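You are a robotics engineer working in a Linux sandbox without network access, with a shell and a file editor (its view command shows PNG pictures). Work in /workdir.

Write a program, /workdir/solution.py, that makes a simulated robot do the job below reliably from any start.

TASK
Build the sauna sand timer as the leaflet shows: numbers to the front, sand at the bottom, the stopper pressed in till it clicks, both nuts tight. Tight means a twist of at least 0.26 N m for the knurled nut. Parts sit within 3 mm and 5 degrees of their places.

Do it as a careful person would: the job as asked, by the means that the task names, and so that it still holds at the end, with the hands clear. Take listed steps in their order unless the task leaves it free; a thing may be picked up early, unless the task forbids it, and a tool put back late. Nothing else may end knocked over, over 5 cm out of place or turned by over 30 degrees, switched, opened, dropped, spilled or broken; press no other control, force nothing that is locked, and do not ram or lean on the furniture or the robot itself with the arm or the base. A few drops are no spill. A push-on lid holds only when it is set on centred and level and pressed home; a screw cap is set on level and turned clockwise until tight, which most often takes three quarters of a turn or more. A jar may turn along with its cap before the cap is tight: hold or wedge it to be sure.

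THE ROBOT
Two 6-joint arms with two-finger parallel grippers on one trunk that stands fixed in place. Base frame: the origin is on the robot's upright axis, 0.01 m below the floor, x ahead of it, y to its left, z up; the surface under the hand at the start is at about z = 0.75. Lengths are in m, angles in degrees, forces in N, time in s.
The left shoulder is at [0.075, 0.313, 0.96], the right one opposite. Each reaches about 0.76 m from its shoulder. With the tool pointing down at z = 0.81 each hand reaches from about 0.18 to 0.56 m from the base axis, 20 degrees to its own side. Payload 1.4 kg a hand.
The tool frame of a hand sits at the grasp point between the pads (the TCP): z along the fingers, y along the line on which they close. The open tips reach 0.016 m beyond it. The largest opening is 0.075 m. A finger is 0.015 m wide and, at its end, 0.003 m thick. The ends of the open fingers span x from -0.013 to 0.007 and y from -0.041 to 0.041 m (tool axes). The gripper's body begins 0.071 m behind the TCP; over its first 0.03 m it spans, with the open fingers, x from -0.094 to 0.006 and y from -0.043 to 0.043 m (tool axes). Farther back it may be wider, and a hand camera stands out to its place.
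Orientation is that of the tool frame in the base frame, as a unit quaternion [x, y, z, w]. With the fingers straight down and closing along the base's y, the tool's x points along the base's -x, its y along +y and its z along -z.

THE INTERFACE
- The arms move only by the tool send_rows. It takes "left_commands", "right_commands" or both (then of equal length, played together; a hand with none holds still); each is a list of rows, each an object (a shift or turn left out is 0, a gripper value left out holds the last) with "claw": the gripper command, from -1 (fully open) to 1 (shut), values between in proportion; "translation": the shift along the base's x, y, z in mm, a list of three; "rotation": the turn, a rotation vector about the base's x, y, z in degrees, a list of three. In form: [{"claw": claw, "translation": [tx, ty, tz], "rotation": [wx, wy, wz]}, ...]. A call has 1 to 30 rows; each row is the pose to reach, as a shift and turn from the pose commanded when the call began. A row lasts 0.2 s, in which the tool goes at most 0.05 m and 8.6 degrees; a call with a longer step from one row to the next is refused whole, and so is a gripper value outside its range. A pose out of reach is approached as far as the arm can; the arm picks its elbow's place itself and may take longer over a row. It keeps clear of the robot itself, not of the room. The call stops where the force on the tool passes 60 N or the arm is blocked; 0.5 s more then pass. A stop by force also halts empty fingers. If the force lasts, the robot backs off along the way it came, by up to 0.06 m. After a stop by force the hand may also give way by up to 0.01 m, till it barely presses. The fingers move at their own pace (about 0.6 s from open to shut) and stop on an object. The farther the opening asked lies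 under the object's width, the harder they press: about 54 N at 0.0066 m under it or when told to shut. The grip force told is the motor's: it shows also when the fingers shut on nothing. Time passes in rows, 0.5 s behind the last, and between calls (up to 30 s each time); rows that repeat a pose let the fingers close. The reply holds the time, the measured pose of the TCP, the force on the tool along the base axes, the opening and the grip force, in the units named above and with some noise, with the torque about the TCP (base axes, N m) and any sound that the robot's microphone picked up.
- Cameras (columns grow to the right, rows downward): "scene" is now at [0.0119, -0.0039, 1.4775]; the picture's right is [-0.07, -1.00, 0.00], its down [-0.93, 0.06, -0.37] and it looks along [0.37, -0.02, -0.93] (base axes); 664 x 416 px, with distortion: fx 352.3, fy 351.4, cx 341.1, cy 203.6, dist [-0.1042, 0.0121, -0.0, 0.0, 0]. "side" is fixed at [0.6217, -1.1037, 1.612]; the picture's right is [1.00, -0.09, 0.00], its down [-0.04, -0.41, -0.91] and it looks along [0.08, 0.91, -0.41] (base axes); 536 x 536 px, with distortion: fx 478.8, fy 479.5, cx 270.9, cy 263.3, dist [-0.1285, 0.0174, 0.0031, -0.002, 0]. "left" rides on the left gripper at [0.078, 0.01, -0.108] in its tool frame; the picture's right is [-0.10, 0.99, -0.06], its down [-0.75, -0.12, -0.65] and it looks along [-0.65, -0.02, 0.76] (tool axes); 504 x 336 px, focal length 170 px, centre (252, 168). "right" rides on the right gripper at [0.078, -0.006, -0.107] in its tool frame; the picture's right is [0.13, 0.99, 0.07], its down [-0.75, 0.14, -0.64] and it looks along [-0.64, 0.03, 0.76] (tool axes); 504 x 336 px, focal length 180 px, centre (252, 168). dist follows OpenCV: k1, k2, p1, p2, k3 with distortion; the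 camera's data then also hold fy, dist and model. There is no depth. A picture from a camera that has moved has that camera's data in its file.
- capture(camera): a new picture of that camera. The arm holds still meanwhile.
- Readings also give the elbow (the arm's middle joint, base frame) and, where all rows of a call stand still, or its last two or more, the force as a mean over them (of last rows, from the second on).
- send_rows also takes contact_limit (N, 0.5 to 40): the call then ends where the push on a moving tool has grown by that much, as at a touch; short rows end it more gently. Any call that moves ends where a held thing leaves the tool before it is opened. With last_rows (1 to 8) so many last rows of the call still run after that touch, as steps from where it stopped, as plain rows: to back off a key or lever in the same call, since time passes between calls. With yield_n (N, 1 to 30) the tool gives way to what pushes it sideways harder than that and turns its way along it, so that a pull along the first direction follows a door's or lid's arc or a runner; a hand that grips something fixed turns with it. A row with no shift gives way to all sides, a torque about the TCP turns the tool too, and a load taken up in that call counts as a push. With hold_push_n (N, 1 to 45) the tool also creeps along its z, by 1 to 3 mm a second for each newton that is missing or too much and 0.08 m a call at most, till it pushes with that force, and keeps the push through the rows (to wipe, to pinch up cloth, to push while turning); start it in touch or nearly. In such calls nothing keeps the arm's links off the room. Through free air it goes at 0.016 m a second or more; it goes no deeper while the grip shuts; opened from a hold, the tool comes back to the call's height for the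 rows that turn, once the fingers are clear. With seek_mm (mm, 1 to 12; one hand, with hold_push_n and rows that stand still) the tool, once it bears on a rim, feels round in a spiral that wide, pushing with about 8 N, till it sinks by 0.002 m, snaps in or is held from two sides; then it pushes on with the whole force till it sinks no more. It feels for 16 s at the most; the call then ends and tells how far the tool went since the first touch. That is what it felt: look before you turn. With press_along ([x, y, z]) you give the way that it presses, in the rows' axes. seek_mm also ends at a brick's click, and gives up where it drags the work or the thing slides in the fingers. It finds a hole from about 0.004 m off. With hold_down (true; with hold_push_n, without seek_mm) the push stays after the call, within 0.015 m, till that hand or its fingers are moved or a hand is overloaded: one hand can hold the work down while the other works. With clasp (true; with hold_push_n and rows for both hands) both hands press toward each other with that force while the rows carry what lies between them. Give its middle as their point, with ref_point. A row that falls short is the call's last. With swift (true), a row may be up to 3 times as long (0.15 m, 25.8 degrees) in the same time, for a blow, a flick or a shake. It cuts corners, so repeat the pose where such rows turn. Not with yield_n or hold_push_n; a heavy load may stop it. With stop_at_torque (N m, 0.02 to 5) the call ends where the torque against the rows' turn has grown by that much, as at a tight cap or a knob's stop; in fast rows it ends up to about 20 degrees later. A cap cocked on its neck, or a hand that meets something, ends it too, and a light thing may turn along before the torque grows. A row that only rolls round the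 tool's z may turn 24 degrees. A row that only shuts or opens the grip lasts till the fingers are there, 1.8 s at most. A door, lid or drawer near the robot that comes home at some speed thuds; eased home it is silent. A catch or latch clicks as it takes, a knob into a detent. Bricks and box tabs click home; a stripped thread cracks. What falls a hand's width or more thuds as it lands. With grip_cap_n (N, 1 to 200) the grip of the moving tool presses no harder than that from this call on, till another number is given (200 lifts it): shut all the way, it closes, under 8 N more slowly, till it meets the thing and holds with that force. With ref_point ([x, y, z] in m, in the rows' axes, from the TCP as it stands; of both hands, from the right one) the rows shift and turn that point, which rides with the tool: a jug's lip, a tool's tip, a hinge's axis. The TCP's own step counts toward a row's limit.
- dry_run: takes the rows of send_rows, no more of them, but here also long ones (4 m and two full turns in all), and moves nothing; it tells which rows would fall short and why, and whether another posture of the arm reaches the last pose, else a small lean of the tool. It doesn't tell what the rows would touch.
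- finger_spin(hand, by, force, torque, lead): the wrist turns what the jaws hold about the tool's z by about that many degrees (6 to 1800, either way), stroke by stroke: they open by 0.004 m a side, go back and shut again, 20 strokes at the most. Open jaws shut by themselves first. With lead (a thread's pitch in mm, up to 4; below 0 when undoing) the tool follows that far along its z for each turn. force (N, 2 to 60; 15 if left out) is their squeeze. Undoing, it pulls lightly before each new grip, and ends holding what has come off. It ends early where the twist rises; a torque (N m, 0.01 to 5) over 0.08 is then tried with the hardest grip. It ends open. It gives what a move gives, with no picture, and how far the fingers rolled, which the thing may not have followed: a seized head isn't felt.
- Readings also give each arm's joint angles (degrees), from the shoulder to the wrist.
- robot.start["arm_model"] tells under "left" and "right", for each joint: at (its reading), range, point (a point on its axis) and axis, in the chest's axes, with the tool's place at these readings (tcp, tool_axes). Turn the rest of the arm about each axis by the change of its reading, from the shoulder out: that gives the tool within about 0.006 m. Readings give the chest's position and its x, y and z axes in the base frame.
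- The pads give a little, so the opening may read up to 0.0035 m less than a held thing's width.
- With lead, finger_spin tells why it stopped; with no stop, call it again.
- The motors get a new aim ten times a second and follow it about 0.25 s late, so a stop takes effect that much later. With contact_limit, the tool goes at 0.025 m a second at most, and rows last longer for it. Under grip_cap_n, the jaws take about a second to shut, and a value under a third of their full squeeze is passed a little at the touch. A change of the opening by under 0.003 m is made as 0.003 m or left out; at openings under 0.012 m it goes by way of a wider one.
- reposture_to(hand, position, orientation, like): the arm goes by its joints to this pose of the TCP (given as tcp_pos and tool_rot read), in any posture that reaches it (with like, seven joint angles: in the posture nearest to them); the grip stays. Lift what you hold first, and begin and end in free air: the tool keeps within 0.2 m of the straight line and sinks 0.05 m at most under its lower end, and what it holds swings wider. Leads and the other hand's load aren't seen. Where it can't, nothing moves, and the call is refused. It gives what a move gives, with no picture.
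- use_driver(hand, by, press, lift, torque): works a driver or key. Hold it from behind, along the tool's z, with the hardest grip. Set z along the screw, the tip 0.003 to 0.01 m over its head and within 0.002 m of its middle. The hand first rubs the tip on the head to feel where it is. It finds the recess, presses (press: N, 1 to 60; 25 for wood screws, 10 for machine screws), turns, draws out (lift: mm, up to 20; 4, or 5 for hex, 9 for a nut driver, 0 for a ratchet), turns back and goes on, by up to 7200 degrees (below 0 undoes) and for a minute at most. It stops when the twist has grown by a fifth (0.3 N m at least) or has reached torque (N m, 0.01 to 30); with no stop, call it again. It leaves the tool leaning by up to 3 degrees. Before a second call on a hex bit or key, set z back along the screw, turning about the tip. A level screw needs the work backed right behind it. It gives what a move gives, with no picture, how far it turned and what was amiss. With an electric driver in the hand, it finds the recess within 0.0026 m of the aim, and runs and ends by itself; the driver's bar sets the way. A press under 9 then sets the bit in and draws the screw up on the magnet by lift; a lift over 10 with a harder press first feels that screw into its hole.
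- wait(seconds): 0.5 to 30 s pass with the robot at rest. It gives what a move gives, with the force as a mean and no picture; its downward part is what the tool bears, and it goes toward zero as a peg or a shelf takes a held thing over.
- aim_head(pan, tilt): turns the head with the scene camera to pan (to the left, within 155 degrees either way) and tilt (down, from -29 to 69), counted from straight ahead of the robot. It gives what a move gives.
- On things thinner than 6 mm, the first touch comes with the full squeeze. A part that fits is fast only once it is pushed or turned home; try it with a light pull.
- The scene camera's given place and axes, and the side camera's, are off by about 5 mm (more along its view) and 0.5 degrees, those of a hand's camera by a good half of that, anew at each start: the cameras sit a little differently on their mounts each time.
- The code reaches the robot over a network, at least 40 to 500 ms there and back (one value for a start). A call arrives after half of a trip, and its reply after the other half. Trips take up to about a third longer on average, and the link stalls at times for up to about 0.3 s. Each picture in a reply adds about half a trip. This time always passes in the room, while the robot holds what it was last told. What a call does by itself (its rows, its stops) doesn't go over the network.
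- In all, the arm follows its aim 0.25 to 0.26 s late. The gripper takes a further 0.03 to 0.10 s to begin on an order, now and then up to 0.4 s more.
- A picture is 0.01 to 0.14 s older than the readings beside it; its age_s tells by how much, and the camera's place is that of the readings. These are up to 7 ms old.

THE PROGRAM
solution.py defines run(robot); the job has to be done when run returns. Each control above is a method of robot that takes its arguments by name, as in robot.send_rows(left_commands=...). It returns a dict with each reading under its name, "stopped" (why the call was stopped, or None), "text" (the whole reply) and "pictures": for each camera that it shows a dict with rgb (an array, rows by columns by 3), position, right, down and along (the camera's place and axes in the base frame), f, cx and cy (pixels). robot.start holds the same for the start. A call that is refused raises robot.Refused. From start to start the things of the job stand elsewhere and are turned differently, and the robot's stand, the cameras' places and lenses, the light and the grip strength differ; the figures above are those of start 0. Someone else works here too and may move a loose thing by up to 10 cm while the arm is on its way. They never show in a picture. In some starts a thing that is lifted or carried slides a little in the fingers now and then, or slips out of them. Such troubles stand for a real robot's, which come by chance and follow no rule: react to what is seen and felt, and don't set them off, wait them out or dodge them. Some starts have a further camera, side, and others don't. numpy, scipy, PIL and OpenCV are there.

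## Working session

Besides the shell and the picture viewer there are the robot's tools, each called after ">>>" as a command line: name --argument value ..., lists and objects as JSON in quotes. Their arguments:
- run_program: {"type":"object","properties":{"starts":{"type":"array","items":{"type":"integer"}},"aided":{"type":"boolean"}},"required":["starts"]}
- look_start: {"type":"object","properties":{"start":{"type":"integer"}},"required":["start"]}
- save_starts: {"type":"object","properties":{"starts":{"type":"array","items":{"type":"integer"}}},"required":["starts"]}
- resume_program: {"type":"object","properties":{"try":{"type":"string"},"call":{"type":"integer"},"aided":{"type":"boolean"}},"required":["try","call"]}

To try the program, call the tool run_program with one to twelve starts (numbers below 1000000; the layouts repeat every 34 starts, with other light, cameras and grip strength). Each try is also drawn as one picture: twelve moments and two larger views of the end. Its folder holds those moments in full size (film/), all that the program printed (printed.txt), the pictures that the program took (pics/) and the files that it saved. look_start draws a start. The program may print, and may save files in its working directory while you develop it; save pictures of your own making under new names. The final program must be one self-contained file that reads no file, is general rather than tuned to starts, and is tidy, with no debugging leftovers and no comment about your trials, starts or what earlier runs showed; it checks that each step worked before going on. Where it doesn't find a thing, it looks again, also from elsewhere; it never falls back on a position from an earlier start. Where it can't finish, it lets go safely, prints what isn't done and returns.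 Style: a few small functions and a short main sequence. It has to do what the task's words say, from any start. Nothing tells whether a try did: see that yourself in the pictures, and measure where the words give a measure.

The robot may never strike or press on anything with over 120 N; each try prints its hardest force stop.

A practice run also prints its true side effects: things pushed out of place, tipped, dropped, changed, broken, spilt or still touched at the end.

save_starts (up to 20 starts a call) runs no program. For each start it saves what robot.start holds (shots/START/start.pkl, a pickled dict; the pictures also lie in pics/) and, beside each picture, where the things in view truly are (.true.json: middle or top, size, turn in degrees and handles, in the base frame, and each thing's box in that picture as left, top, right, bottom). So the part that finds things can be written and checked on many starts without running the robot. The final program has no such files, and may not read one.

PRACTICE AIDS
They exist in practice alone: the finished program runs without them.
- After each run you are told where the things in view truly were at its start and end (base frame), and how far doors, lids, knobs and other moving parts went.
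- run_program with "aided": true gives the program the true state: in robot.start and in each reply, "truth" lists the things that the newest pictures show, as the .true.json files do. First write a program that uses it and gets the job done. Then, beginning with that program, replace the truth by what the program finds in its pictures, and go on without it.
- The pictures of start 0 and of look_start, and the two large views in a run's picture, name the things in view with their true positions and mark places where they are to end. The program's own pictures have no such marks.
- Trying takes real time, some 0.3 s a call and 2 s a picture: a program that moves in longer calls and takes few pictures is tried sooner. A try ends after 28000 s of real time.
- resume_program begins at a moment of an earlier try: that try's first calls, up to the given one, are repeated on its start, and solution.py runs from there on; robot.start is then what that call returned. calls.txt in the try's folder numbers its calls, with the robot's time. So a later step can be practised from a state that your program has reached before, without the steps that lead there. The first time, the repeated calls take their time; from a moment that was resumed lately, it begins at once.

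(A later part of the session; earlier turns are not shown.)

```bash
cd /workdir && cat src/40_picture.py src/50_model.py
```

```text
# ---------------------------------------------------------------- pictures

def sample(image, uv):
    """The image's values at any array of pixel positions."""
    flat = uv.reshape(-1, 2).astype(np.float32)
    grid = np.resize(flat, (len(flat) // 1024 + 1, 1024, 2))
    values = cv2.remap(image, grid, None, cv2.INTER_LINEAR, borderMode=cv2.BORDER_REPLICATE)
    return values.reshape(-1, *image.shape[2:])[:len(flat)].reshape(uv.shape[:-1] + image.shape[2:])


class Picture:
    """One picture with its lens, and its edges."""

    def __init__(self, camera, shot):
        self.camera = camera
        self.rgb = shot["rgb"].astype(np.float32)
        self.size = np.array(self.rgb.shape[1::-1])
        axes = Rotation.from_matrix(np.column_stack([shot["right"], shot["down"], shot["along"]]))
        self.told_pose = pose(shot["position"], axes.as_matrix())
        self.focal = np.array([shot["f"], shot.get("fy", shot["f"])])
        self.centre = np.array([shot["cx"], shot["cy"]]) - 0.5
        self.distortion = shot.get("dist")
        self.smooth = cv2.GaussianBlur(self.rgb, (0, 0), 0.6)
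        self.grains = {0: self.edge_directions()}
        red, green, blue = np.log(self.smooth + 8).transpose(2, 0, 1)
        self.tint = np.dstack([red - green, blue - green, green])

    def edge_directions(self):
        """Per pixel, the doubled angle of the edge as a vector that is 1 long at a clear edge."""
        light = cv2.GaussianBlur(self.rgb.mean(2), (0, 0), 2)[..., None] + 40
        gx, gy = (cv2.Scharr(self.smooth, -1, *d) / 32 / light for d in ((1, 0), (0, 1)))
        xx, yy, xy = (gx * gx).sum(2), (gy * gy).sum(2), (gx * gy).sum(2)
        grain = np.dstack([xx - yy, 2 * xy]) / (xx + yy + 0.05 ** 2)[..., None]
        grain[[0, -1]] = grain[:, [0, -1]] = 0
        return grain

    def project(self, points):
        """Pixels of points that are given in the camera's frame."""
        flat = points[..., :2] / np.maximum(points[..., 2:], 1e-3)
        if self.distortion is not None:
            k1, k2, p1, p2, k3 = self.distortion
            x, y = flat[..., :1], flat[..., 1:]
            r = x * x + y * y
            flat = (flat * (1 + k1 * r + k2 * r ** 2 + k3 * r ** 3 + 2 * p1 * y + 2 * p2 * x)
                    + r * [p2, p1])
        return flat * self.focal + self.centre

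    def rays(self, uv):
        flat = (np.asarray(uv, float).reshape(-1, 2) - self.centre) / self.focal
        if self.distortion is not None:
            flat = cv2.undistortPoints(flat[:, None], np.eye(3), np.array(self.distortion, float))[:, 0]
        return np.column_stack([flat, np.ones(len(flat))])

    def shows(self, uv, margin=3):
        return ((uv > margin) & (uv < self.size - 1 - margin)).all(-1)

    def match(self, uv, normals, blur=0):
        """How well the picture's edges at these pixels run across the normals, from -1 to 1."""
        if blur not in self.grains:
            self.grains[blur] = cv2.GaussianBlur(self.grains[0], (0, 0), blur)
        found = sample(self.grains[blur], uv)
        x, y = normals[..., 0], normals[..., 1]
        return found[..., 0] * (x * x - y * y) + found[..., 1] * 2 * x * y

    def mat_edge(self, uv, normals, blur):
        """How much cooler the colour is on the mat's side of these pixels than on the table's."""
        warmth = cv2.GaussianBlur(self.tint[..., 0].clip(-0.15, 0.25), (0, 0), blur)
        return 3 * (sample(warmth, uv - normals * blur) - sample(warmth, uv + normals * blur))

    def edges_across(self, uv, normals, reach, count=4):
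        """The clearest edges along each normal: their offsets in pixels, and their strengths."""
        steps = np.arange(-reach - 1, reach + 1.1, 0.5)
        lines = uv[:, None] + steps[:, None] * normals[:, None]
        along = (normals[:, ::-1] * [1, -1])[:, None]
        colours = sum(sample(self.smooth, lines + shift * along) for shift in (-0.8, 0, 0.8)) / 3
        slope = np.linalg.norm(colours[:, 2:] - colours[:, :-2], axis=2)
        before, peak, after = slope[:, :-2], slope[:, 1:-1], slope[:, 2:]
        offsets = steps[2:-2] + 0.25 * (after - before) / np.maximum(2 * peak - before - after, 1e-6)
        contrast = peak / (colours[:, 2:-2].mean(2) + 40)
        strengths = (np.clip(self.match(lines[:, 2:-2], normals[:, None]), 0, 1) ** 2
                     * contrast / (contrast + 0.1) * ((peak > before) & (peak >= after)))
        best = np.argsort(-strengths, axis=1)[:, :count]
        return (np.clip(np.take_along_axis(offsets, best, 1), -2 * reach, 2 * reach),
                np.take_along_axis(strengths, best, 1))


# ---------------------------------------------------------------- the model of the scene

JOINT_ZERO_DOUBT = np.array([0.4, 0.3, 0.4, 1.6, 1.6, 2.5]) * DEG
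JOINT_PLAY = np.array([0.15, 0.1, 0.12, 0.18, 0.18, 0.18]) * DEG
BACKLASH = np.array([0.15, 0, 0, 0, 0.05, 0.05]) * DEG
PLAY_MEMORY = 1.5 * DEG
EDGE_NOISE = 0.6

Outline = namedtuple("Outline", "picture name points uv normals outward")


def doubt(across, up, tilt, yaw):
    """The standard deviations of a pose, from mm and degrees."""
    return np.array([across * MM, across * MM, up * MM, tilt * DEG, tilt * DEG, yaw * DEG])


def adjoint(T):
    """Takes a small shift and turn in a frame's own axes to the same motion in the outer frame."""
    A = np.zeros((6, 6))
    A[:3, :3] = A[3:, 3:] = T[:3, :3]
    A[:3, 3:] = np.cross(T[:3, 3], T[:3, :3].T).T
    return A


def blocked(eye, points, planes):
    """Which of the lines of sight from the eye to the points pass through a convex solid."""
    start = planes[:, :3] @ eye + planes[:, 3] + 0.5 * MM
    change = (points - eye) @ planes[:, :3].T
    crossing = -start / np.where(np.abs(change) < 1e-12, 1e-12, change)
    enter = np.where(change < 0, crossing, 0).max(1)
    leave = np.where(change < 0, 1, crossing).min(1)
    return np.maximum(enter, 0) < np.minimum(leave, 1)


class Model:
    """Where all things are, and how far the readings are off, with their joint covariance.

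    Every thing has a pose in the frame of its parent: the board, the base, or a hand.
    """

    def __init__(self):
        self.slots, self.values, self.parents = {}, {}, {}
        self.spread = np.zeros((0, 0))
        self.joints, self.backlash, self.opening, self.mat_tint = {}, {}, {}, {}
        self.put("size", np.array([0.96]), [0.04])
        self.put("scene", np.eye(4), doubt(5, 5, 0.5, 0.5) * [1, 1, 1.5, 1, 1, 1])
        for hand in HANDS:
            self.put(hand + " root", pose(arm_root(hand)) @ turn(1, -0.9 * DEG), doubt(6, 3, 0.5, 0.2))
            self.put(hand + " zeros", np.zeros(6), JOINT_ZERO_DOUBT)
            self.put(hand, np.eye(4), doubt(1, 1, 0.3, 0.3), hand + " wrist")
            self.put(hand + " play", np.zeros(6), JOINT_PLAY)

    @property
    def size(self):
        return self.values["size"][0]

    def put(self, name, value, doubts, parent=None):
        """Sets an estimate afresh."""
        if name not in self.slots:
            self.slots[name] = slice(len(self.spread), len(self.spread) + len(doubts))
            self.spread = np.pad(self.spread, (0, len(doubts)))
        slot = self.slots[name]
        self.spread[slot] = self.spread[:, slot] = 0
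        self.values[name], self.parents[name] = value, parent
        self.loosen(name, doubts)

    def loosen(self, name, doubts):
        slot = self.slots[name]
        self.spread[slot, slot] += np.diag(np.square(doubts))

    def read(self, hand, told, opening):
        """Takes in a hand's readings. The farther its joints went, the less is known of their play."""
        joints = joint_angles(hand, told)[0]
        moved = joints - self.joints.get(hand, joints)
        self.backlash[hand] = (self.backlash.get(hand, 0) - moved).clip(-BACKLASH, BACKLASH)
        kept = np.exp(-np.abs(moved) / PLAY_MEMORY)
        slot = self.slots[hand + " play"]
        self.values[hand + " play"] = self.values[hand + " play"] * kept
        self.spread[slot] *= kept[:, None]
        self.spread[:, slot] *= kept
        self.loosen(hand + " play", JOINT_PLAY * np.sqrt(1 - kept ** 2))
        self.joints[hand], self.opening[hand] = joints, opening

    def joint_errors(self, hand):
        return self.values[hand + " zeros"] + self.values[hand + " play"] + self.backlash[hand]

    def root_error(self, hand):
        return self.values[hand + " root"] @ pose(-arm_root(hand))

    def joints_for(self, hand, T):
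        """The joint readings at which the hand truly has this pose, and the arm's length left over."""
        joints, spare = joint_angles(hand, inverse(self.root_error(hand)) @ T @ inverse(self.values[hand]))
        return joints - self.joint_errors(hand), spare

    def hand_at(self, hand, joints):
        """The hand's true pose at these joint readings."""
        T = arm_frames(hand, joints + self.joint_errors(hand))[0]
        return self.root_error(hand) @ T @ self.values[hand]

    def frame(self, name):
        """A thing's pose in the robot's frame, and how each estimate would move it."""
        motion = np.zeros((6, len(self.spread)))
        if name is None:
            return np.eye(4), motion
        if name.endswith(" wrist"):
            hand = name.split()[0]
            root, motion = self.root_error(hand), self.frame(hand + " root")[1]
            T, points, axes = arm_frames(hand, self.joints[hand] + self.joint_errors(hand))
            screws = adjoint(root) @ np.vstack([np.cross(points, axes).T, axes.T])
            motion[:, self.slots[hand + " zeros"]] = motion[:, self.slots[hand + " play"]] = screws
            return root @ T, motion
        if name == "mat":
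            return self.frame("board")
        if name in FINGERS:
            hand, side = FINGERS[name]
            T, motion = self.frame(hand)
            return T @ pose((0, side * self.opening[hand] / 2, 0)), motion
        T, motion = self.frame(self.parents[name])
        T = T @ self.values[name]
        motion[:, self.slots[name]] = adjoint(T)
        return T, motion

    def where(self, name, seen_from=None):
        return inverse(self.frame(seen_from)[0]) @ self.frame(name)[0]

    def hang(self, name, parent):
        """Lets a thing ride with another parent from where it is now."""
        (T, motion), (frame, frame_motion) = self.frame(name), self.frame(parent)
        change = np.eye(len(self.spread))
        change[self.slots[name]] = adjoint(inverse(T)) @ (motion - frame_motion)
        self.spread = change @ self.spread @ change.T
        self.values[name], self.parents[name] = inverse(frame) @ T, parent

    def camera_frame(self, picture):
        if picture.camera in HANDS:
            return self.frame(picture.camera + " lens")
        T = picture.told_pose @ self.values["scene"]
        motion = np.zeros((6, len(self.spread)))
        motion[:, self.slots["scene"]] = adjoint(T)
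        return T, motion

    def scale_of(self, name):
        return self.size if name in KIT else 1.0

    def things(self):
        return [name for name in SHAPES if name in self.values or name in FINGERS]

    def hidden(self, eye, points, ignore=()):
        """Which points cannot be seen from the eye."""
        hidden = np.zeros(len(points), bool)
        for name in set(self.things()) - set(ignore):
            T, scale = inverse(self.where(name)), self.scale_of(name)
            local_eye, local = carry(T, eye) / scale, carry(T, points) / scale
            near = np.flatnonzero(blocked(local_eye, local, SHAPES[name].bounds))
            for _, planes in SHAPES[name].solids if len(near) else ():
                hidden[near] |= blocked(local_eye, local[near], planes)
        return hidden

    def outline(self, picture, name, T, most=400):
        """The edges that a thing shows when it stands at T in the camera's frame."""
        shape, scale = SHAPES[name], self.scale_of(name)
        points = shape.points * scale
        facing = np.einsum("nij,nj->ni", shape.faces, inverse(T)[:3, 3] - points) > 0
        rim = facing[:, 0] != facing[:, 1]
        index = np.flatnonzero(rim | shape.sharp & facing[:, 0])
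        seen = carry(T, points[index])
        uv = picture.project(seen)
        runs = (picture.project(carry(T, points[index] + shape.runs[index] * scale / 100)) - uv) * 100
        lengths = np.linalg.norm(runs, axis=1) * (picture.shows(uv) & (seen[:, 2] > 0.02))
        spacing = max(2.0, lengths.sum() / most)
        chosen = np.diff(np.cumsum(lengths) // spacing, prepend=0) > 0
        index, uv, normals = index[chosen], uv[chosen], unit(runs[chosen])[:, ::-1] * [1, -1]
        past = picture.project(carry(T, points[index] + shape.faces[index].sum(1) * 0.1 * MM)) - uv
        outward = np.sign((past * normals).sum(1)) * rim[index]
        return Outline(picture, name, shape.points[index], uv, normals, outward)

    def outlines(self, pictures, names):
        """The visible edges of these things as they are thought to stand."""
        poses, visible = [self.where(name) for name in names], []
        for picture in pictures:
            camera = self.camera_frame(picture)[0]
            found = [self.outline(picture, name, inverse(camera) @ T) for name, T in zip(names, poses)]
            points = [carry(T, o.points * self.scale_of(o.name)) for o, T in zip(found, poses)]
            hidden = self.hidden(camera[:3, 3], np.vstack(points))
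            hidden = np.split(hidden, np.cumsum([len(p) for p in points])[:-1])
            visible += [Outline(*o[:2], *(part[~h] for part in o[2:]))
                        for o, h in zip(found, hidden) if (~h).sum() > 5]
        return visible

    def pixels(self, outline, directions):
        """Where an outline's points show now, and how each estimate moves them along the directions."""
        picture = outline.picture
        (camera, camera_motion), (T, motion) = self.camera_frame(picture), self.frame(outline.name)
        points = carry(T, outline.points * self.scale_of(outline.name))
        seen = carry(inverse(camera), points)
        uv = picture.project(seen)
        slopes = np.column_stack([((picture.project(seen + axis * 1e-6) - uv) * directions).sum(1) * 1e6
                                  for axis in camera[:3, :3]])
        rows = np.hstack([slopes, np.cross(points, slopes)]) @ (motion - camera_motion)
        if outline.name in KIT:
            rows[:, self.slots["size"]] = (slopes @ T[:3, :3] * outline.points).sum(1, keepdims=True)
        return uv, rows

    def shift(self, values, step):
        """Sets the estimates to these values, changed by the step."""
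        self.values = {name: value + step[self.slots[name]] if value.ndim == 1
                       else value @ from_step(step[self.slots[name]]) for name, value in values.items()}

    def evidence(self, outline, edges, blur):
        """The normal equations that pull an outline onto the picture's edges near it."""
        offsets, strengths = edges
        uv, rows = self.pixels(outline, outline.normals)
        misses = offsets - ((uv - outline.uv) * outline.normals).sum(1, keepdims=True)
        pulls = strengths * np.exp(-0.5 * (misses / blur) ** 2)
        miss = (pulls * misses).sum(1) / (pulls.sum(1) + 1e-9)
        weights = pulls.sum(1) / (pulls.sum(1) + 0.15) / max(blur / 2, EDGE_NOISE) ** 2
        # Blur and light shift and swell a whole outline a little, which says nothing of its place.
        loose = np.column_stack([outline.normals * 0.15, outline.outward * 0.3])
        both = np.column_stack([rows, miss])
        cross = (loose.T * weights) @ both
        sums = (both.T * weights) @ both - cross.T @ np.linalg.solve(
            np.eye(3) + (loose.T * weights) @ loose, cross)
        return sums[:-1, :-1], sums[:-1, -1]

    def fit(self, pictures, names, blurs=(2.0, 1.4, 1.0, 0.8, 0.7), step=None):
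        """Brings the estimates in line with the edges that these things show in the pictures."""
        before, count = dict(self.values), len(self.spread)
        step = np.zeros(count) if step is None else step
        self.shift(before, step)
        outlines = self.outlines(pictures, names)
        if not outlines:
            return
        edges = [o.picture.edges_across(o.uv, o.normals, 2.5 * blurs[0] + 1) for o in outlines]
        for blur in np.repeat(blurs, 2):
            parts = [self.evidence(o, e, blur) for o, e in zip(outlines, edges)]
            stiffness, pull = sum(p[0] for p in parts), sum(p[1] for p in parts)
            spread = np.linalg.solve(np.eye(count) + self.spread @ stiffness, self.spread)
            step = spread @ (pull + stiffness @ step)
            self.shift(before, step)
        self.spread = (spread + spread.T) / 2

    def search(self, pictures, names, judge=Picture.match, blurs=(2.5, 1.5, 1.0, 0.7)):
        """Tries many likely changes of the estimates, and gives the one that suits the pictures best."""
        outlines = self.outlines(pictures, names)
        if not outlines:
            return np.zeros(len(self.spread))
        every = sum(len(o.uv) for o in outlines) // 250 + 1
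        uv, normals, slopes, sources = (np.concatenate(parts)[::every] for parts in zip(*(
            (o.uv, o.normals, np.stack([self.pixels(o, way[None])[1] for way in np.eye(2)], 1),
             np.full(len(o.uv), pictures.index(o.picture))) for o in outlines)))
        sizes, ways = np.linalg.eigh(self.spread)
        root = ways * np.sqrt(sizes.clip(0))
        shifts, gains, mixes = np.linalg.svd(slopes.reshape(-1, len(root)) @ root, full_matrices=False)
        best, dice = np.zeros((1, 6)), np.random.default_rng(0)
        for scatter, blur, count in zip((1, 0.4, 0.15, 0.06), blurs, (2000, 600, 400, 300)):
            tries = best[dice.integers(len(best), size=count)] + dice.normal(size=(count, 6)) * scatter
            tries = np.vstack([best, tries])
            moved = uv + (tries @ (shifts * gains)[:, :6].T).reshape(len(tries), -1, 2)
            scores = sum(judge(pictures[i], moved[:, sources == i], normals[sources == i], blur).sum(1)
                         for i in set(sources)) / len(uv)
            best = tries[np.argsort(0.002 * (tries ** 2).sum(1) - scores)[:15]]
        return root @ mixes[:6].T @ best[0]

    def copy(self):
        return copy.deepcopy(self)

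    def adopt(self, other):
        vars(self).update(vars(other))
```

```bash
cd /workdir && cat src/55_find.py src/60_room.py src/65_rig.py
```

```text
# ---------------------------------------------------------------- finding things in pictures

# Red over green, blue over green and brightness, as logarithms and against the mat: mean and spread.
COLOURS = {
    "scale": ((0.28, -0.3, 0.1), (0.16, 0.33, 0.6)),
    "glass": ((0.62, -0.3, -0.2), (0.18, 0.3, 0.5)),
    "spindle": ((0.35, -0.5, 0.1), (0.12, 0.3, 0.5)),
    "crossbar": ((0.45, -0.27, -0.3), (0.15, 0.2, 0.5)),
    "stopper": ((0.13, 0.02, -0.95), (0.1, 0.12, 0.45)),
    "washer": ((0.11, 0.0, 0.5), (0.07, 0.1, 0.45)),
    "nut": ((0.3, -0.85, 0.0), (0.12, 0.3, 0.5)),
}
# How well the outline of a part matches at the least where it really is.
CLEAR = {"scale": 0.4, "glass": 0.22, "spindle": 0.4, "crossbar": 0.45, "stopper": 0.55, "washer": 0.45,
         "nut": 0.45, "base": 0.45}


def kind(name):
    return name.split()[0]


def grid(half_x, half_y, step):
    x, y = (np.arange(-(half // step), half // step + 1) * step for half in (half_x, half_y))
    return np.stack(np.meshgrid(x, y, [0.0]), -1).reshape(-1, 3)


def shown(model, picture, name, points):
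    """The pixels of those points, given in a thing's frame, that the picture shows."""
    camera, points = model.camera_frame(picture)[0], carry(model.where(name), points)
    seen = carry(inverse(camera), points)
    uv = picture.project(seen)
    return uv[picture.shows(uv) & (seen[:, 2] > 0) & ~model.hidden(camera[:3, 3], points)]


def sighting(model, pictures, name):
    """How well a thing's edges show where it is thought to be; NaN if it is out of sight."""
    matches = [m for o in model.outlines(pictures, [name]) for m in o.picture.match(o.uv, o.normals)]
    return np.mean(matches) if len(matches) >= 10 else np.nan


def is_seen(model, pictures, name):
    return sighting(model, pictures, name) > CLEAR[kind(name)]


def find_mat(model, picture):
    """A camera's first fit, which may start far off: by the mat's colour, then by its edges."""
    rough, step = model.copy(), 0
    for blurs in ((14, 8, 4, 2), (6, 4, 2, 1.5), (4, 3, 2, 1.5)):
        step = step + rough.search([picture], ["mat"], Picture.mat_edge, blurs)
        rough.shift(model.values, step)
        rough.spread = rough.spread / 5
    names = [name for name in KIT if name in model.values]
    model.fit([picture], names, step=step + rough.search([picture], names))


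def align(model, picture, unsure=()):
    """Fits the model to all that the picture shows, but for things that are no longer there."""
    names = [name for name in KIT if name in model.values and name not in unsure]
    names += [name for name, (hand, _) in FINGERS.items() if hand == picture.camera]
    step, trial = model.search([picture], names), model.copy()
    trial.shift(model.values, step)
    there = [o.name for o in trial.outlines([picture], names) if picture.match(o.uv, o.normals, 1.0).mean() > 0.15]
    if there:
        model.fit([picture], there, step=step)
    mat = shown(model, picture, "board", grid(0.32, 0.135, 0.015))
    if len(mat) > 50:
        model.mat_tint[picture.camera] = np.median(sample(picture.tint, mat), 0)


def refit(model, pictures, name, doubts):
    """A copy of the model with a thing that may have shifted by so much fitted anew."""
    trial = model.copy()
    trial.loosen(name, doubts)
    trial.fit(pictures, [name], step=trial.search(pictures, [name]))
    return trial


def likeness(model, picture, name):
    """Per pixel, from 0 to 1, how like the part's colour it is, where no other thing accounts for that."""
    mean, spread = np.array(COLOURS[kind(name)], np.float32)
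    like = np.exp(-0.5 * (((picture.tint - model.mat_tint[picture.camera] - mean) / spread) ** 2).sum(2))
    unexplained, camera = np.ones_like(like), inverse(model.camera_frame(picture)[0])
    for other in set(KIT) & set(model.values) - {name, "board"}:
        T = camera @ model.where(other)
        for corners, _ in KIT[other].solids:
            seen = carry(T, corners * model.size)
            if seen[:, 2].min() > 0.03:
                cv2.fillConvexPoly(unexplained, cv2.convexHull(picture.project(seen).round().astype(np.int32)), 0.3)
    return like * unexplained


def resting_poses(name, fallen=False):
    """The ways in which a part can rest on the mat."""
    shape = KIT[name]
    yaws = [turn(2, a * DEG) for a in range(-88, 272, 8)]
    if not fallen:
        return yaws[:23] if name in ("scale", "crossbar") else [np.eye(4)]
    lying = pose((0, shape.middle[2], shape.points[:, 1].max())) @ turn(0, np.pi / 2)
    return [pose(2 * shape.middle) @ turn(0, np.pi)] + [yaw @ lying for yaw in yaws]


def candidates(model, picture, name, rests, near, within):
    """The poses on the board near a point that suit the part's colour and outline, the best first."""
    shape, size, like = KIT[name], model.size, likeness(model, picture, name)
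    board = inverse(model.camera_frame(picture)[0]) @ model.where("board")
    filling = shape.filling[np.random.default_rng(0).permutation(len(shape.filling))[:20]] * size
    tiles, shifts, found = grid(within + 0.016, within + 0.016, 0.032), grid(0.0165, 0.0165, 0.002), []
    for tile in tiles[np.linalg.norm(tiles, axis=1) < within + 0.022] + near:
        uv = picture.project(carry(board, tile + shifts + UP * carry(rests[0], filling)[:, 2].mean()))
        if (sample(like, uv) * picture.shows(uv) > 0.3).sum() < 10:
            continue
        for rest in rests:
            T, moves = board @ pose(tile) @ rest, (shifts @ board[:3, :3].T)[:, None]
            colour = sample(like, picture.project(carry(T, filling) + moves)).mean(1)
            kept = np.flatnonzero(colour > 0.2)
            outline = model.outline(picture, name, T, most=60) if len(kept) else None
            if outline and len(outline.uv) > 8:
                uv = picture.project(carry(T, outline.points * size) + moves[kept])
                scores = (picture.match(uv, outline.normals, 0.7) * picture.shows(uv)).mean(1) + colour[kept] / 2
                best = kept[scores.argmax()]
                found.append((scores.max(), colour[best], pose(tile + shifts[best]) @ rest))
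    return [(colour, T) for _, colour, T in sorted(found, key=lambda f: -f[0])]


def locate(model, picture, name, near, within, fallen=False):
    """Looks for a part within some distance of a point of the board. Says if it was found."""
    trials = []
    for colour, T in candidates(model, picture, name, resting_poses(name, fallen), near, within)[:6]:
        trial = model.copy()
        trial.put(name, T, RESTING_DOUBT.get(kind(name), doubt(3, 0.1, 0.1, 0)), "board")
        trial.fit([picture], [name], (1.4, 1.0, 0.7))
        if is_seen(trial, [picture], name):
            trials.append((sighting(trial, [picture], name) + colour / 2, trial))
    if trials:
        model.adopt(max(trials, key=lambda t: t[0])[1])
    return bool(trials)


RESTING_DOUBT = {"scale": doubt(3, 1, 2, 5), "glass": doubt(3, 1, 0.5, 0), "crossbar": doubt(3, 2, 3, 5),
                 "washer": doubt(3, 0.5, 0.5, 0)}


# ---------------------------------------------------------------- reach and room

ARM_RADIUS = 0.05


def ease(model, hand, T):
    """From 0 at the edge of the arm's reach to 1 well inside it; below 0 out of reach."""
    joints, spare = model.joints_for(hand, T)
    slack = np.minimum(joints - JOINT_LOW, JOINT_HIGH - joints) - np.array([4, 4, 4, 4, 15, 4]) * DEG
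    return min(1.0, (spare - 0.006) / 0.04, slack.min() / (12 * DEG))


def hand_pieces(opening):
    return [(PALM, np.eye(4)), (CAMERA, np.eye(4))] + [(FINGER[s], pose((0, s * opening / 2, 0))) for s in (1, -1)]


def bones(model, hand, T):
    """Points along the middle of the forearm and wrist."""
    elbow, forearm_end, wrist = arm_frames(hand, model.joints_for(hand, T)[0])[1][2:5]
    return np.vstack([np.linspace(elbow, forearm_end, 9), np.linspace(forearm_end, wrist, 4)])


class Room:
    """All that a hand could run into, as points."""

    def __init__(self, model, hand, ignore=()):
        self.model, self.hand, self.floor = model, hand, model.where("board")[2, 3]
        names = [n for n in KIT if n in model.values and n not in ignore and model.parents[n] != hand]
        clouds = [carry(model.where(n), KIT[n].cloud * model.size) for n in names]
        clouds.append(carry(model.where("board"), LEAFLET.cloud))
        self.points = np.vstack(clouds)
        self.tree = KDTree(self.points)
        if OTHER[hand] not in ignore:
            self.add_hand(model.where(OTHER[hand]), model.opening[OTHER[hand]])

    def add_hand(self, T, opening):
        skin = bones(self.model, OTHER[self.hand], T)[:, None] + np.vstack([np.eye(3), -np.eye(3)]) * ARM_RADIUS
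        self.points = np.vstack([self.points, *skin, *(carry(T @ at, s.cloud) for s, at in hand_pieces(opening))])
        self.tree = KDTree(self.points)

    def gap(self, T, opening, load=None):
        """The room round the hand at this pose, up to 30 mm. A load is a part's name and its pose in the hand."""
        points = carry(inverse(T), self.points)
        gap = min(0.03, self.tree.query(bones(self.model, self.hand, T), distance_upper_bound=0.1)[0].min() - ARM_RADIUS)
        for shape, at in hand_pieces(opening):
            spare = 0.0 if shape in FINGER.values() else 0.006
            local = points - at[:3, 3]
            near = local[beyond(shape.bounds, local) < gap + spare]
            gap = min(gap, carry(T @ at, shape.corners)[:, 2].min() - self.floor - spare,
                      shape.gaps(near).min(initial=1) - spare)
        if load:
            local = carry(inverse(load[1]), points) / self.model.size
            gap = min(gap, beyond(KIT[load[0]].bounds, local).min(),
                      carry(T @ load[1], KIT[load[0]].cloud)[:, 2].min() - self.floor)
        return gap


# ---------------------------------------------------------------- moving and looking

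SAG = 0.006
FRICTION_BAND = np.array([0, 2.0, 1.3, 1.3, 0, 0]) * DEG
PARKED = {hand: tool_pose((0.3, 0.53 * SIDE[hand], 1.0), 30 * SIDE[hand] * DEG, 70 * DEG) for hand in HANDS}


def line(A, B, step):
    """Poses from A to B, without A, a step or four degrees apart."""
    length = max(np.linalg.norm((B - A)[:3, 3]) / step, np.linalg.norm(turn_between(A, B)) / (4 * DEG))
    return [between(A, B, share) for share in np.linspace(0, 1, int(length) + 2)[1:]]


class Rig:
    """The robot together with the model. All poses are true ones, not the readings."""

    def __init__(self, robot):
        self.robot, self.model, self.told = robot, Model(), {}
        self.take_in(robot.start)
        self.aim = dict(self.told)
        self.parked = set()

    def take_in(self, reply):
        self.reply = reply
        for hand in HANDS:
            axes = Rotation.from_quat(reply[hand + "_tool_rot"]).as_matrix()
            self.told[hand] = pose(reply[hand + "_tcp_pos"], axes)
            self.model.read(hand, self.told[hand], reply[hand + "_gripper_width"])

    def force(self, hand):
        return np.array(self.reply[hand + "_ft_force"])

    def load(self, hand):
        """The part in a hand and its pose there, if any."""
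        return next(((n, self.model.values[n]) for n in KIT if self.model.parents.get(n) == hand), None)

    def picture(self, camera):
        picture = Picture(camera, self.robot.capture(camera=camera)["pictures"][camera])
        if camera in HANDS and camera + " lens" not in self.model.values:
            self.model.put(camera + " lens", inverse(self.told[camera]) @ picture.told_pose,
                           doubt(2.5, 3.5, 0.35, 0.35), camera)
        return picture

    def look(self, *cameras, unsure=()):
        self.take_in(self.robot.wait(seconds=0.5))
        pictures = [self.picture(camera) for camera in cameras]
        for picture in pictures:
            align(self.model, picture, unsure)
        return pictures

    def send(self, hand, aims, claw=None, **options):
        """Sends poses as rows, with more rows between those that lie too far apart."""
        poses = []
        for A, B in zip([self.aim[hand]] + aims, aims):
            count = int(max(np.linalg.norm((B - A)[:3, 3]) / 0.048, np.linalg.norm(turn_between(A, B)) / (8.2 * DEG)))
            poses += [between(A, B, share) for share in np.linspace(0, 1, count + 2)[1:]]
        poses = [pose(T[:3, 3].round(4), T[:3, :3]) for T in poses]
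        for first in range(0, len(poses), 20):
            chunk, start = poses[first:first + 20], self.aim[hand]
            rows = [{"translation": ((T - start)[:3, 3] / MM).tolist(),
                     "rotation": (turn_between(start, T) / DEG).tolist(),
                     **({} if claw is None else {"claw": claw})} for T in chunk]
            self.take_in(self.robot.send_rows(**{hand + "_commands": rows}, **options))
            self.aim[hand] = chunk[-1]
            if self.reply["stopped"] or "out of reach" in self.reply["text"]:
                self.aim[hand] = self.told[hand]
                raise Trouble(self.reply["stopped"] or f"the {hand} hand fell short")

    def drive(self, hand, path):
        self.parked.discard(hand)
        self.send(hand, [arm_frames(hand, joints)[0] for joints in path])

    def follow(self, hand, poses):
        path, spares = zip(*(self.model.joints_for(hand, T) for T in poses))
        if min(spares) < 0.002 or np.any((path < JOINT_LOW + 1.5 * DEG) | (path > JOINT_HIGH - 1.5 * DEG)):
            raise Trouble(f"the {hand} hand can't reach there")
        self.drive(hand, path)

    def command(self, hand):
        """Where the hand would be if it had no friction and touched nothing."""
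        return self.model.hand_at(hand, joint_angles(hand, self.aim[hand])[0])

    def lag(self, hand):
        return (self.model.where(hand) - self.command(hand))[2, 3]

    def slide(self, hand, T, step=0.01):
        self.follow(hand, line(self.command(hand), T, step))

    def corrected(self, hand, tip, shift, twist):
        """The command that shifts a frame which rides with the hand, and turns the hand about it."""
        start = self.command(hand) @ tip
        return pose(start[:3, 3] + shift, Rotation.from_rotvec(twist).as_matrix() @ start[:3, :3]) @ inverse(tip)

    def nudge(self, hand, tip, shift, twist=(0, 0, 0)):
        start, end = self.command(hand), self.corrected(hand, tip, shift, twist)
        shares = np.linspace(0, 1, 2 + int(np.sqrt(np.linalg.norm(shift) / (0.7 * MM))))[1:]
        self.follow(hand, [between(start, end, np.sin(share * np.pi / 2)) for share in shares] + [end])

    def hop(self, hand, tip, shift, twist=(0, 0, 0)):
        """Shifts by way of a higher point, so that the joints' friction is as on a steady way down."""
        end = self.corrected(hand, tip, shift, twist)
        start, low, high = (self.model.joints_for(hand, T)[0] for T in (self.command(hand), end, lifted(end, 0.012)))
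        top = high + np.tanh((high - low) / (0.35 * DEG)) * FRICTION_BAND
        path = [start + top - low, (start - low) / 2 + top, top, (top + high) / 2]
        path += [low + share * (high - low) for share in (0.95, 0.7, 0.47, 0.3, 0.17, 0.07, 0, 0)]
        self.follow(hand, [self.model.hand_at(hand, joints) for joints in path])

    def settle(self, hand, tip, goal, within=1.2 * MM):
        """Brings a frame that rides with the hand down onto a pose, in ever smaller steps.

        Friction lets the arm run true only while none of its big joints turns back, so the last
        corrections are made outward as it sinks, and sideways by the wrist alone.
        """
        for count in range(20):
            now = self.model.where(hand) @ tip
            miss, twist = (goal - now)[:3, 3], turn_between(now, goal)
            _, points, axes = arm_frames(hand, self.model.joints[hand])
            outward, swing = np.cross(axes[1], UP), np.cross(axes[4], now[:3, 3] - points[4])
            out, aside = np.linalg.solve(np.column_stack([outward, unit(swing)])[:2], miss[:2])
            drop = (0.3 * MM - 0.55 * miss[2]) * (miss[2] < -1 * MM)
            say('   settle', out / MM, aside / MM, miss[2] / MM, twist / DEG, self.lag(hand) / MM)
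            if miss[2] > 2.5 * MM or abs(out) > 1.5 * within + 0.7 * drop or abs(aside) > 3 * MM + drop:
                self.hop(hand, tip, miss + 5 * MM * UP, twist)
            elif drop > 5 * MM:
                self.nudge(hand, tip, np.append(0.7 * miss[:2], -drop), 0.7 * twist)
            elif drop or abs(aside) > within:
                angle = np.sign(aside) * max(0.7 * abs(aside), 0.6 * MM) / np.linalg.norm(swing)
                angle *= abs(aside) > 0.7 * within
                shift = np.clip(0.7 * out, -0.35 * drop, 0.35 * drop) * outward + angle * swing - drop * UP
                self.nudge(hand, tip, shift, angle * axes[4])
            else:
                return count == 0

    def route(self, hand, T, height):
        """A way through the joints to a pose, that rises to a height in between and eases round its corners."""
        stops, path = [self.model.joints[hand]], []
        for end in (self.model.where(hand), T):
            joints = self.model.joints_for(hand, lifted(end, max(0, height - end[2, 3])))[0]
            stops.append(joints.clip(JOINT_LOW + np.array([4, 4, 30, 4, 4, 4]) * DEG, JOINT_HIGH - 4 * DEG))
        stops.append(self.model.joints_for(hand, T)[0])
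        for a, b in zip(stops, stops[1:]):
            A, B = arm_frames(hand, a)[0], arm_frames(hand, b)[0]
            length = max(np.linalg.norm((B - A)[:3, 3]) / 0.03, np.abs(b - a).max() / (7 * DEG))
            shares = (1 - np.cos(np.linspace(0, np.pi, int(length + 2 * min(1, length) + 1.99))[1:])) / 2
            path += [a + share * (b - a) for share in shares]
        return path or stops[-1:]

    def travel(self, hand, T):
        """Goes to a pose by the lowest way that keeps clear of everything."""
        model, room, load = self.model, Room(self.model, hand), self.load(hand)

        def gap(at):
            return room.gap(lifted(at, -SAG), model.opening[hand], load)

        ends, routes = [(end[:3, 3], gap(end)) for end in (model.where(hand), T)], []
        for height in room.floor + np.arange(0.05, 0.4, 0.04):
            path = self.route(hand, T, height)
            steps = np.linspace([model.joints[hand]] + path[:-1], path, 3, endpoint=False).reshape(-1, 6)
            poses = [model.hand_at(hand, joints) for joints in steps]
            gaps = np.array([gap(at) for at in poses])
            wanted = [min(0.022, *(least - 0.003 + 0.3 * np.linalg.norm(at[:3, 3] - end) for end, least in ends))
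                      for at in poses]
            if gaps.min() > min(0.006, *(least - 0.003 for _, least in ends)):
                routes.append((np.maximum(wanted - gaps, 0).sum(), path))
                if routes[-1][0] < 0.003:
                    break
        if not routes:
            raise Trouble(f"the {hand} hand has no clear way")
        self.drive(hand, min(routes, key=lambda route: route[0])[1])

    def park(self, hand):
        if hand not in self.parked:
            self.travel(hand, PARKED[hand])
            self.parked.add(hand)

    def open(self, hand, opening):
        self.send(hand, [self.aim[hand]], claw=max(-1.0, 1 - 2 * opening / FULL_OPENING))

    def shut(self, hand, squeeze):
        self.send(hand, [self.aim[hand]], claw=1.0, grip_cap_n=squeeze)
```

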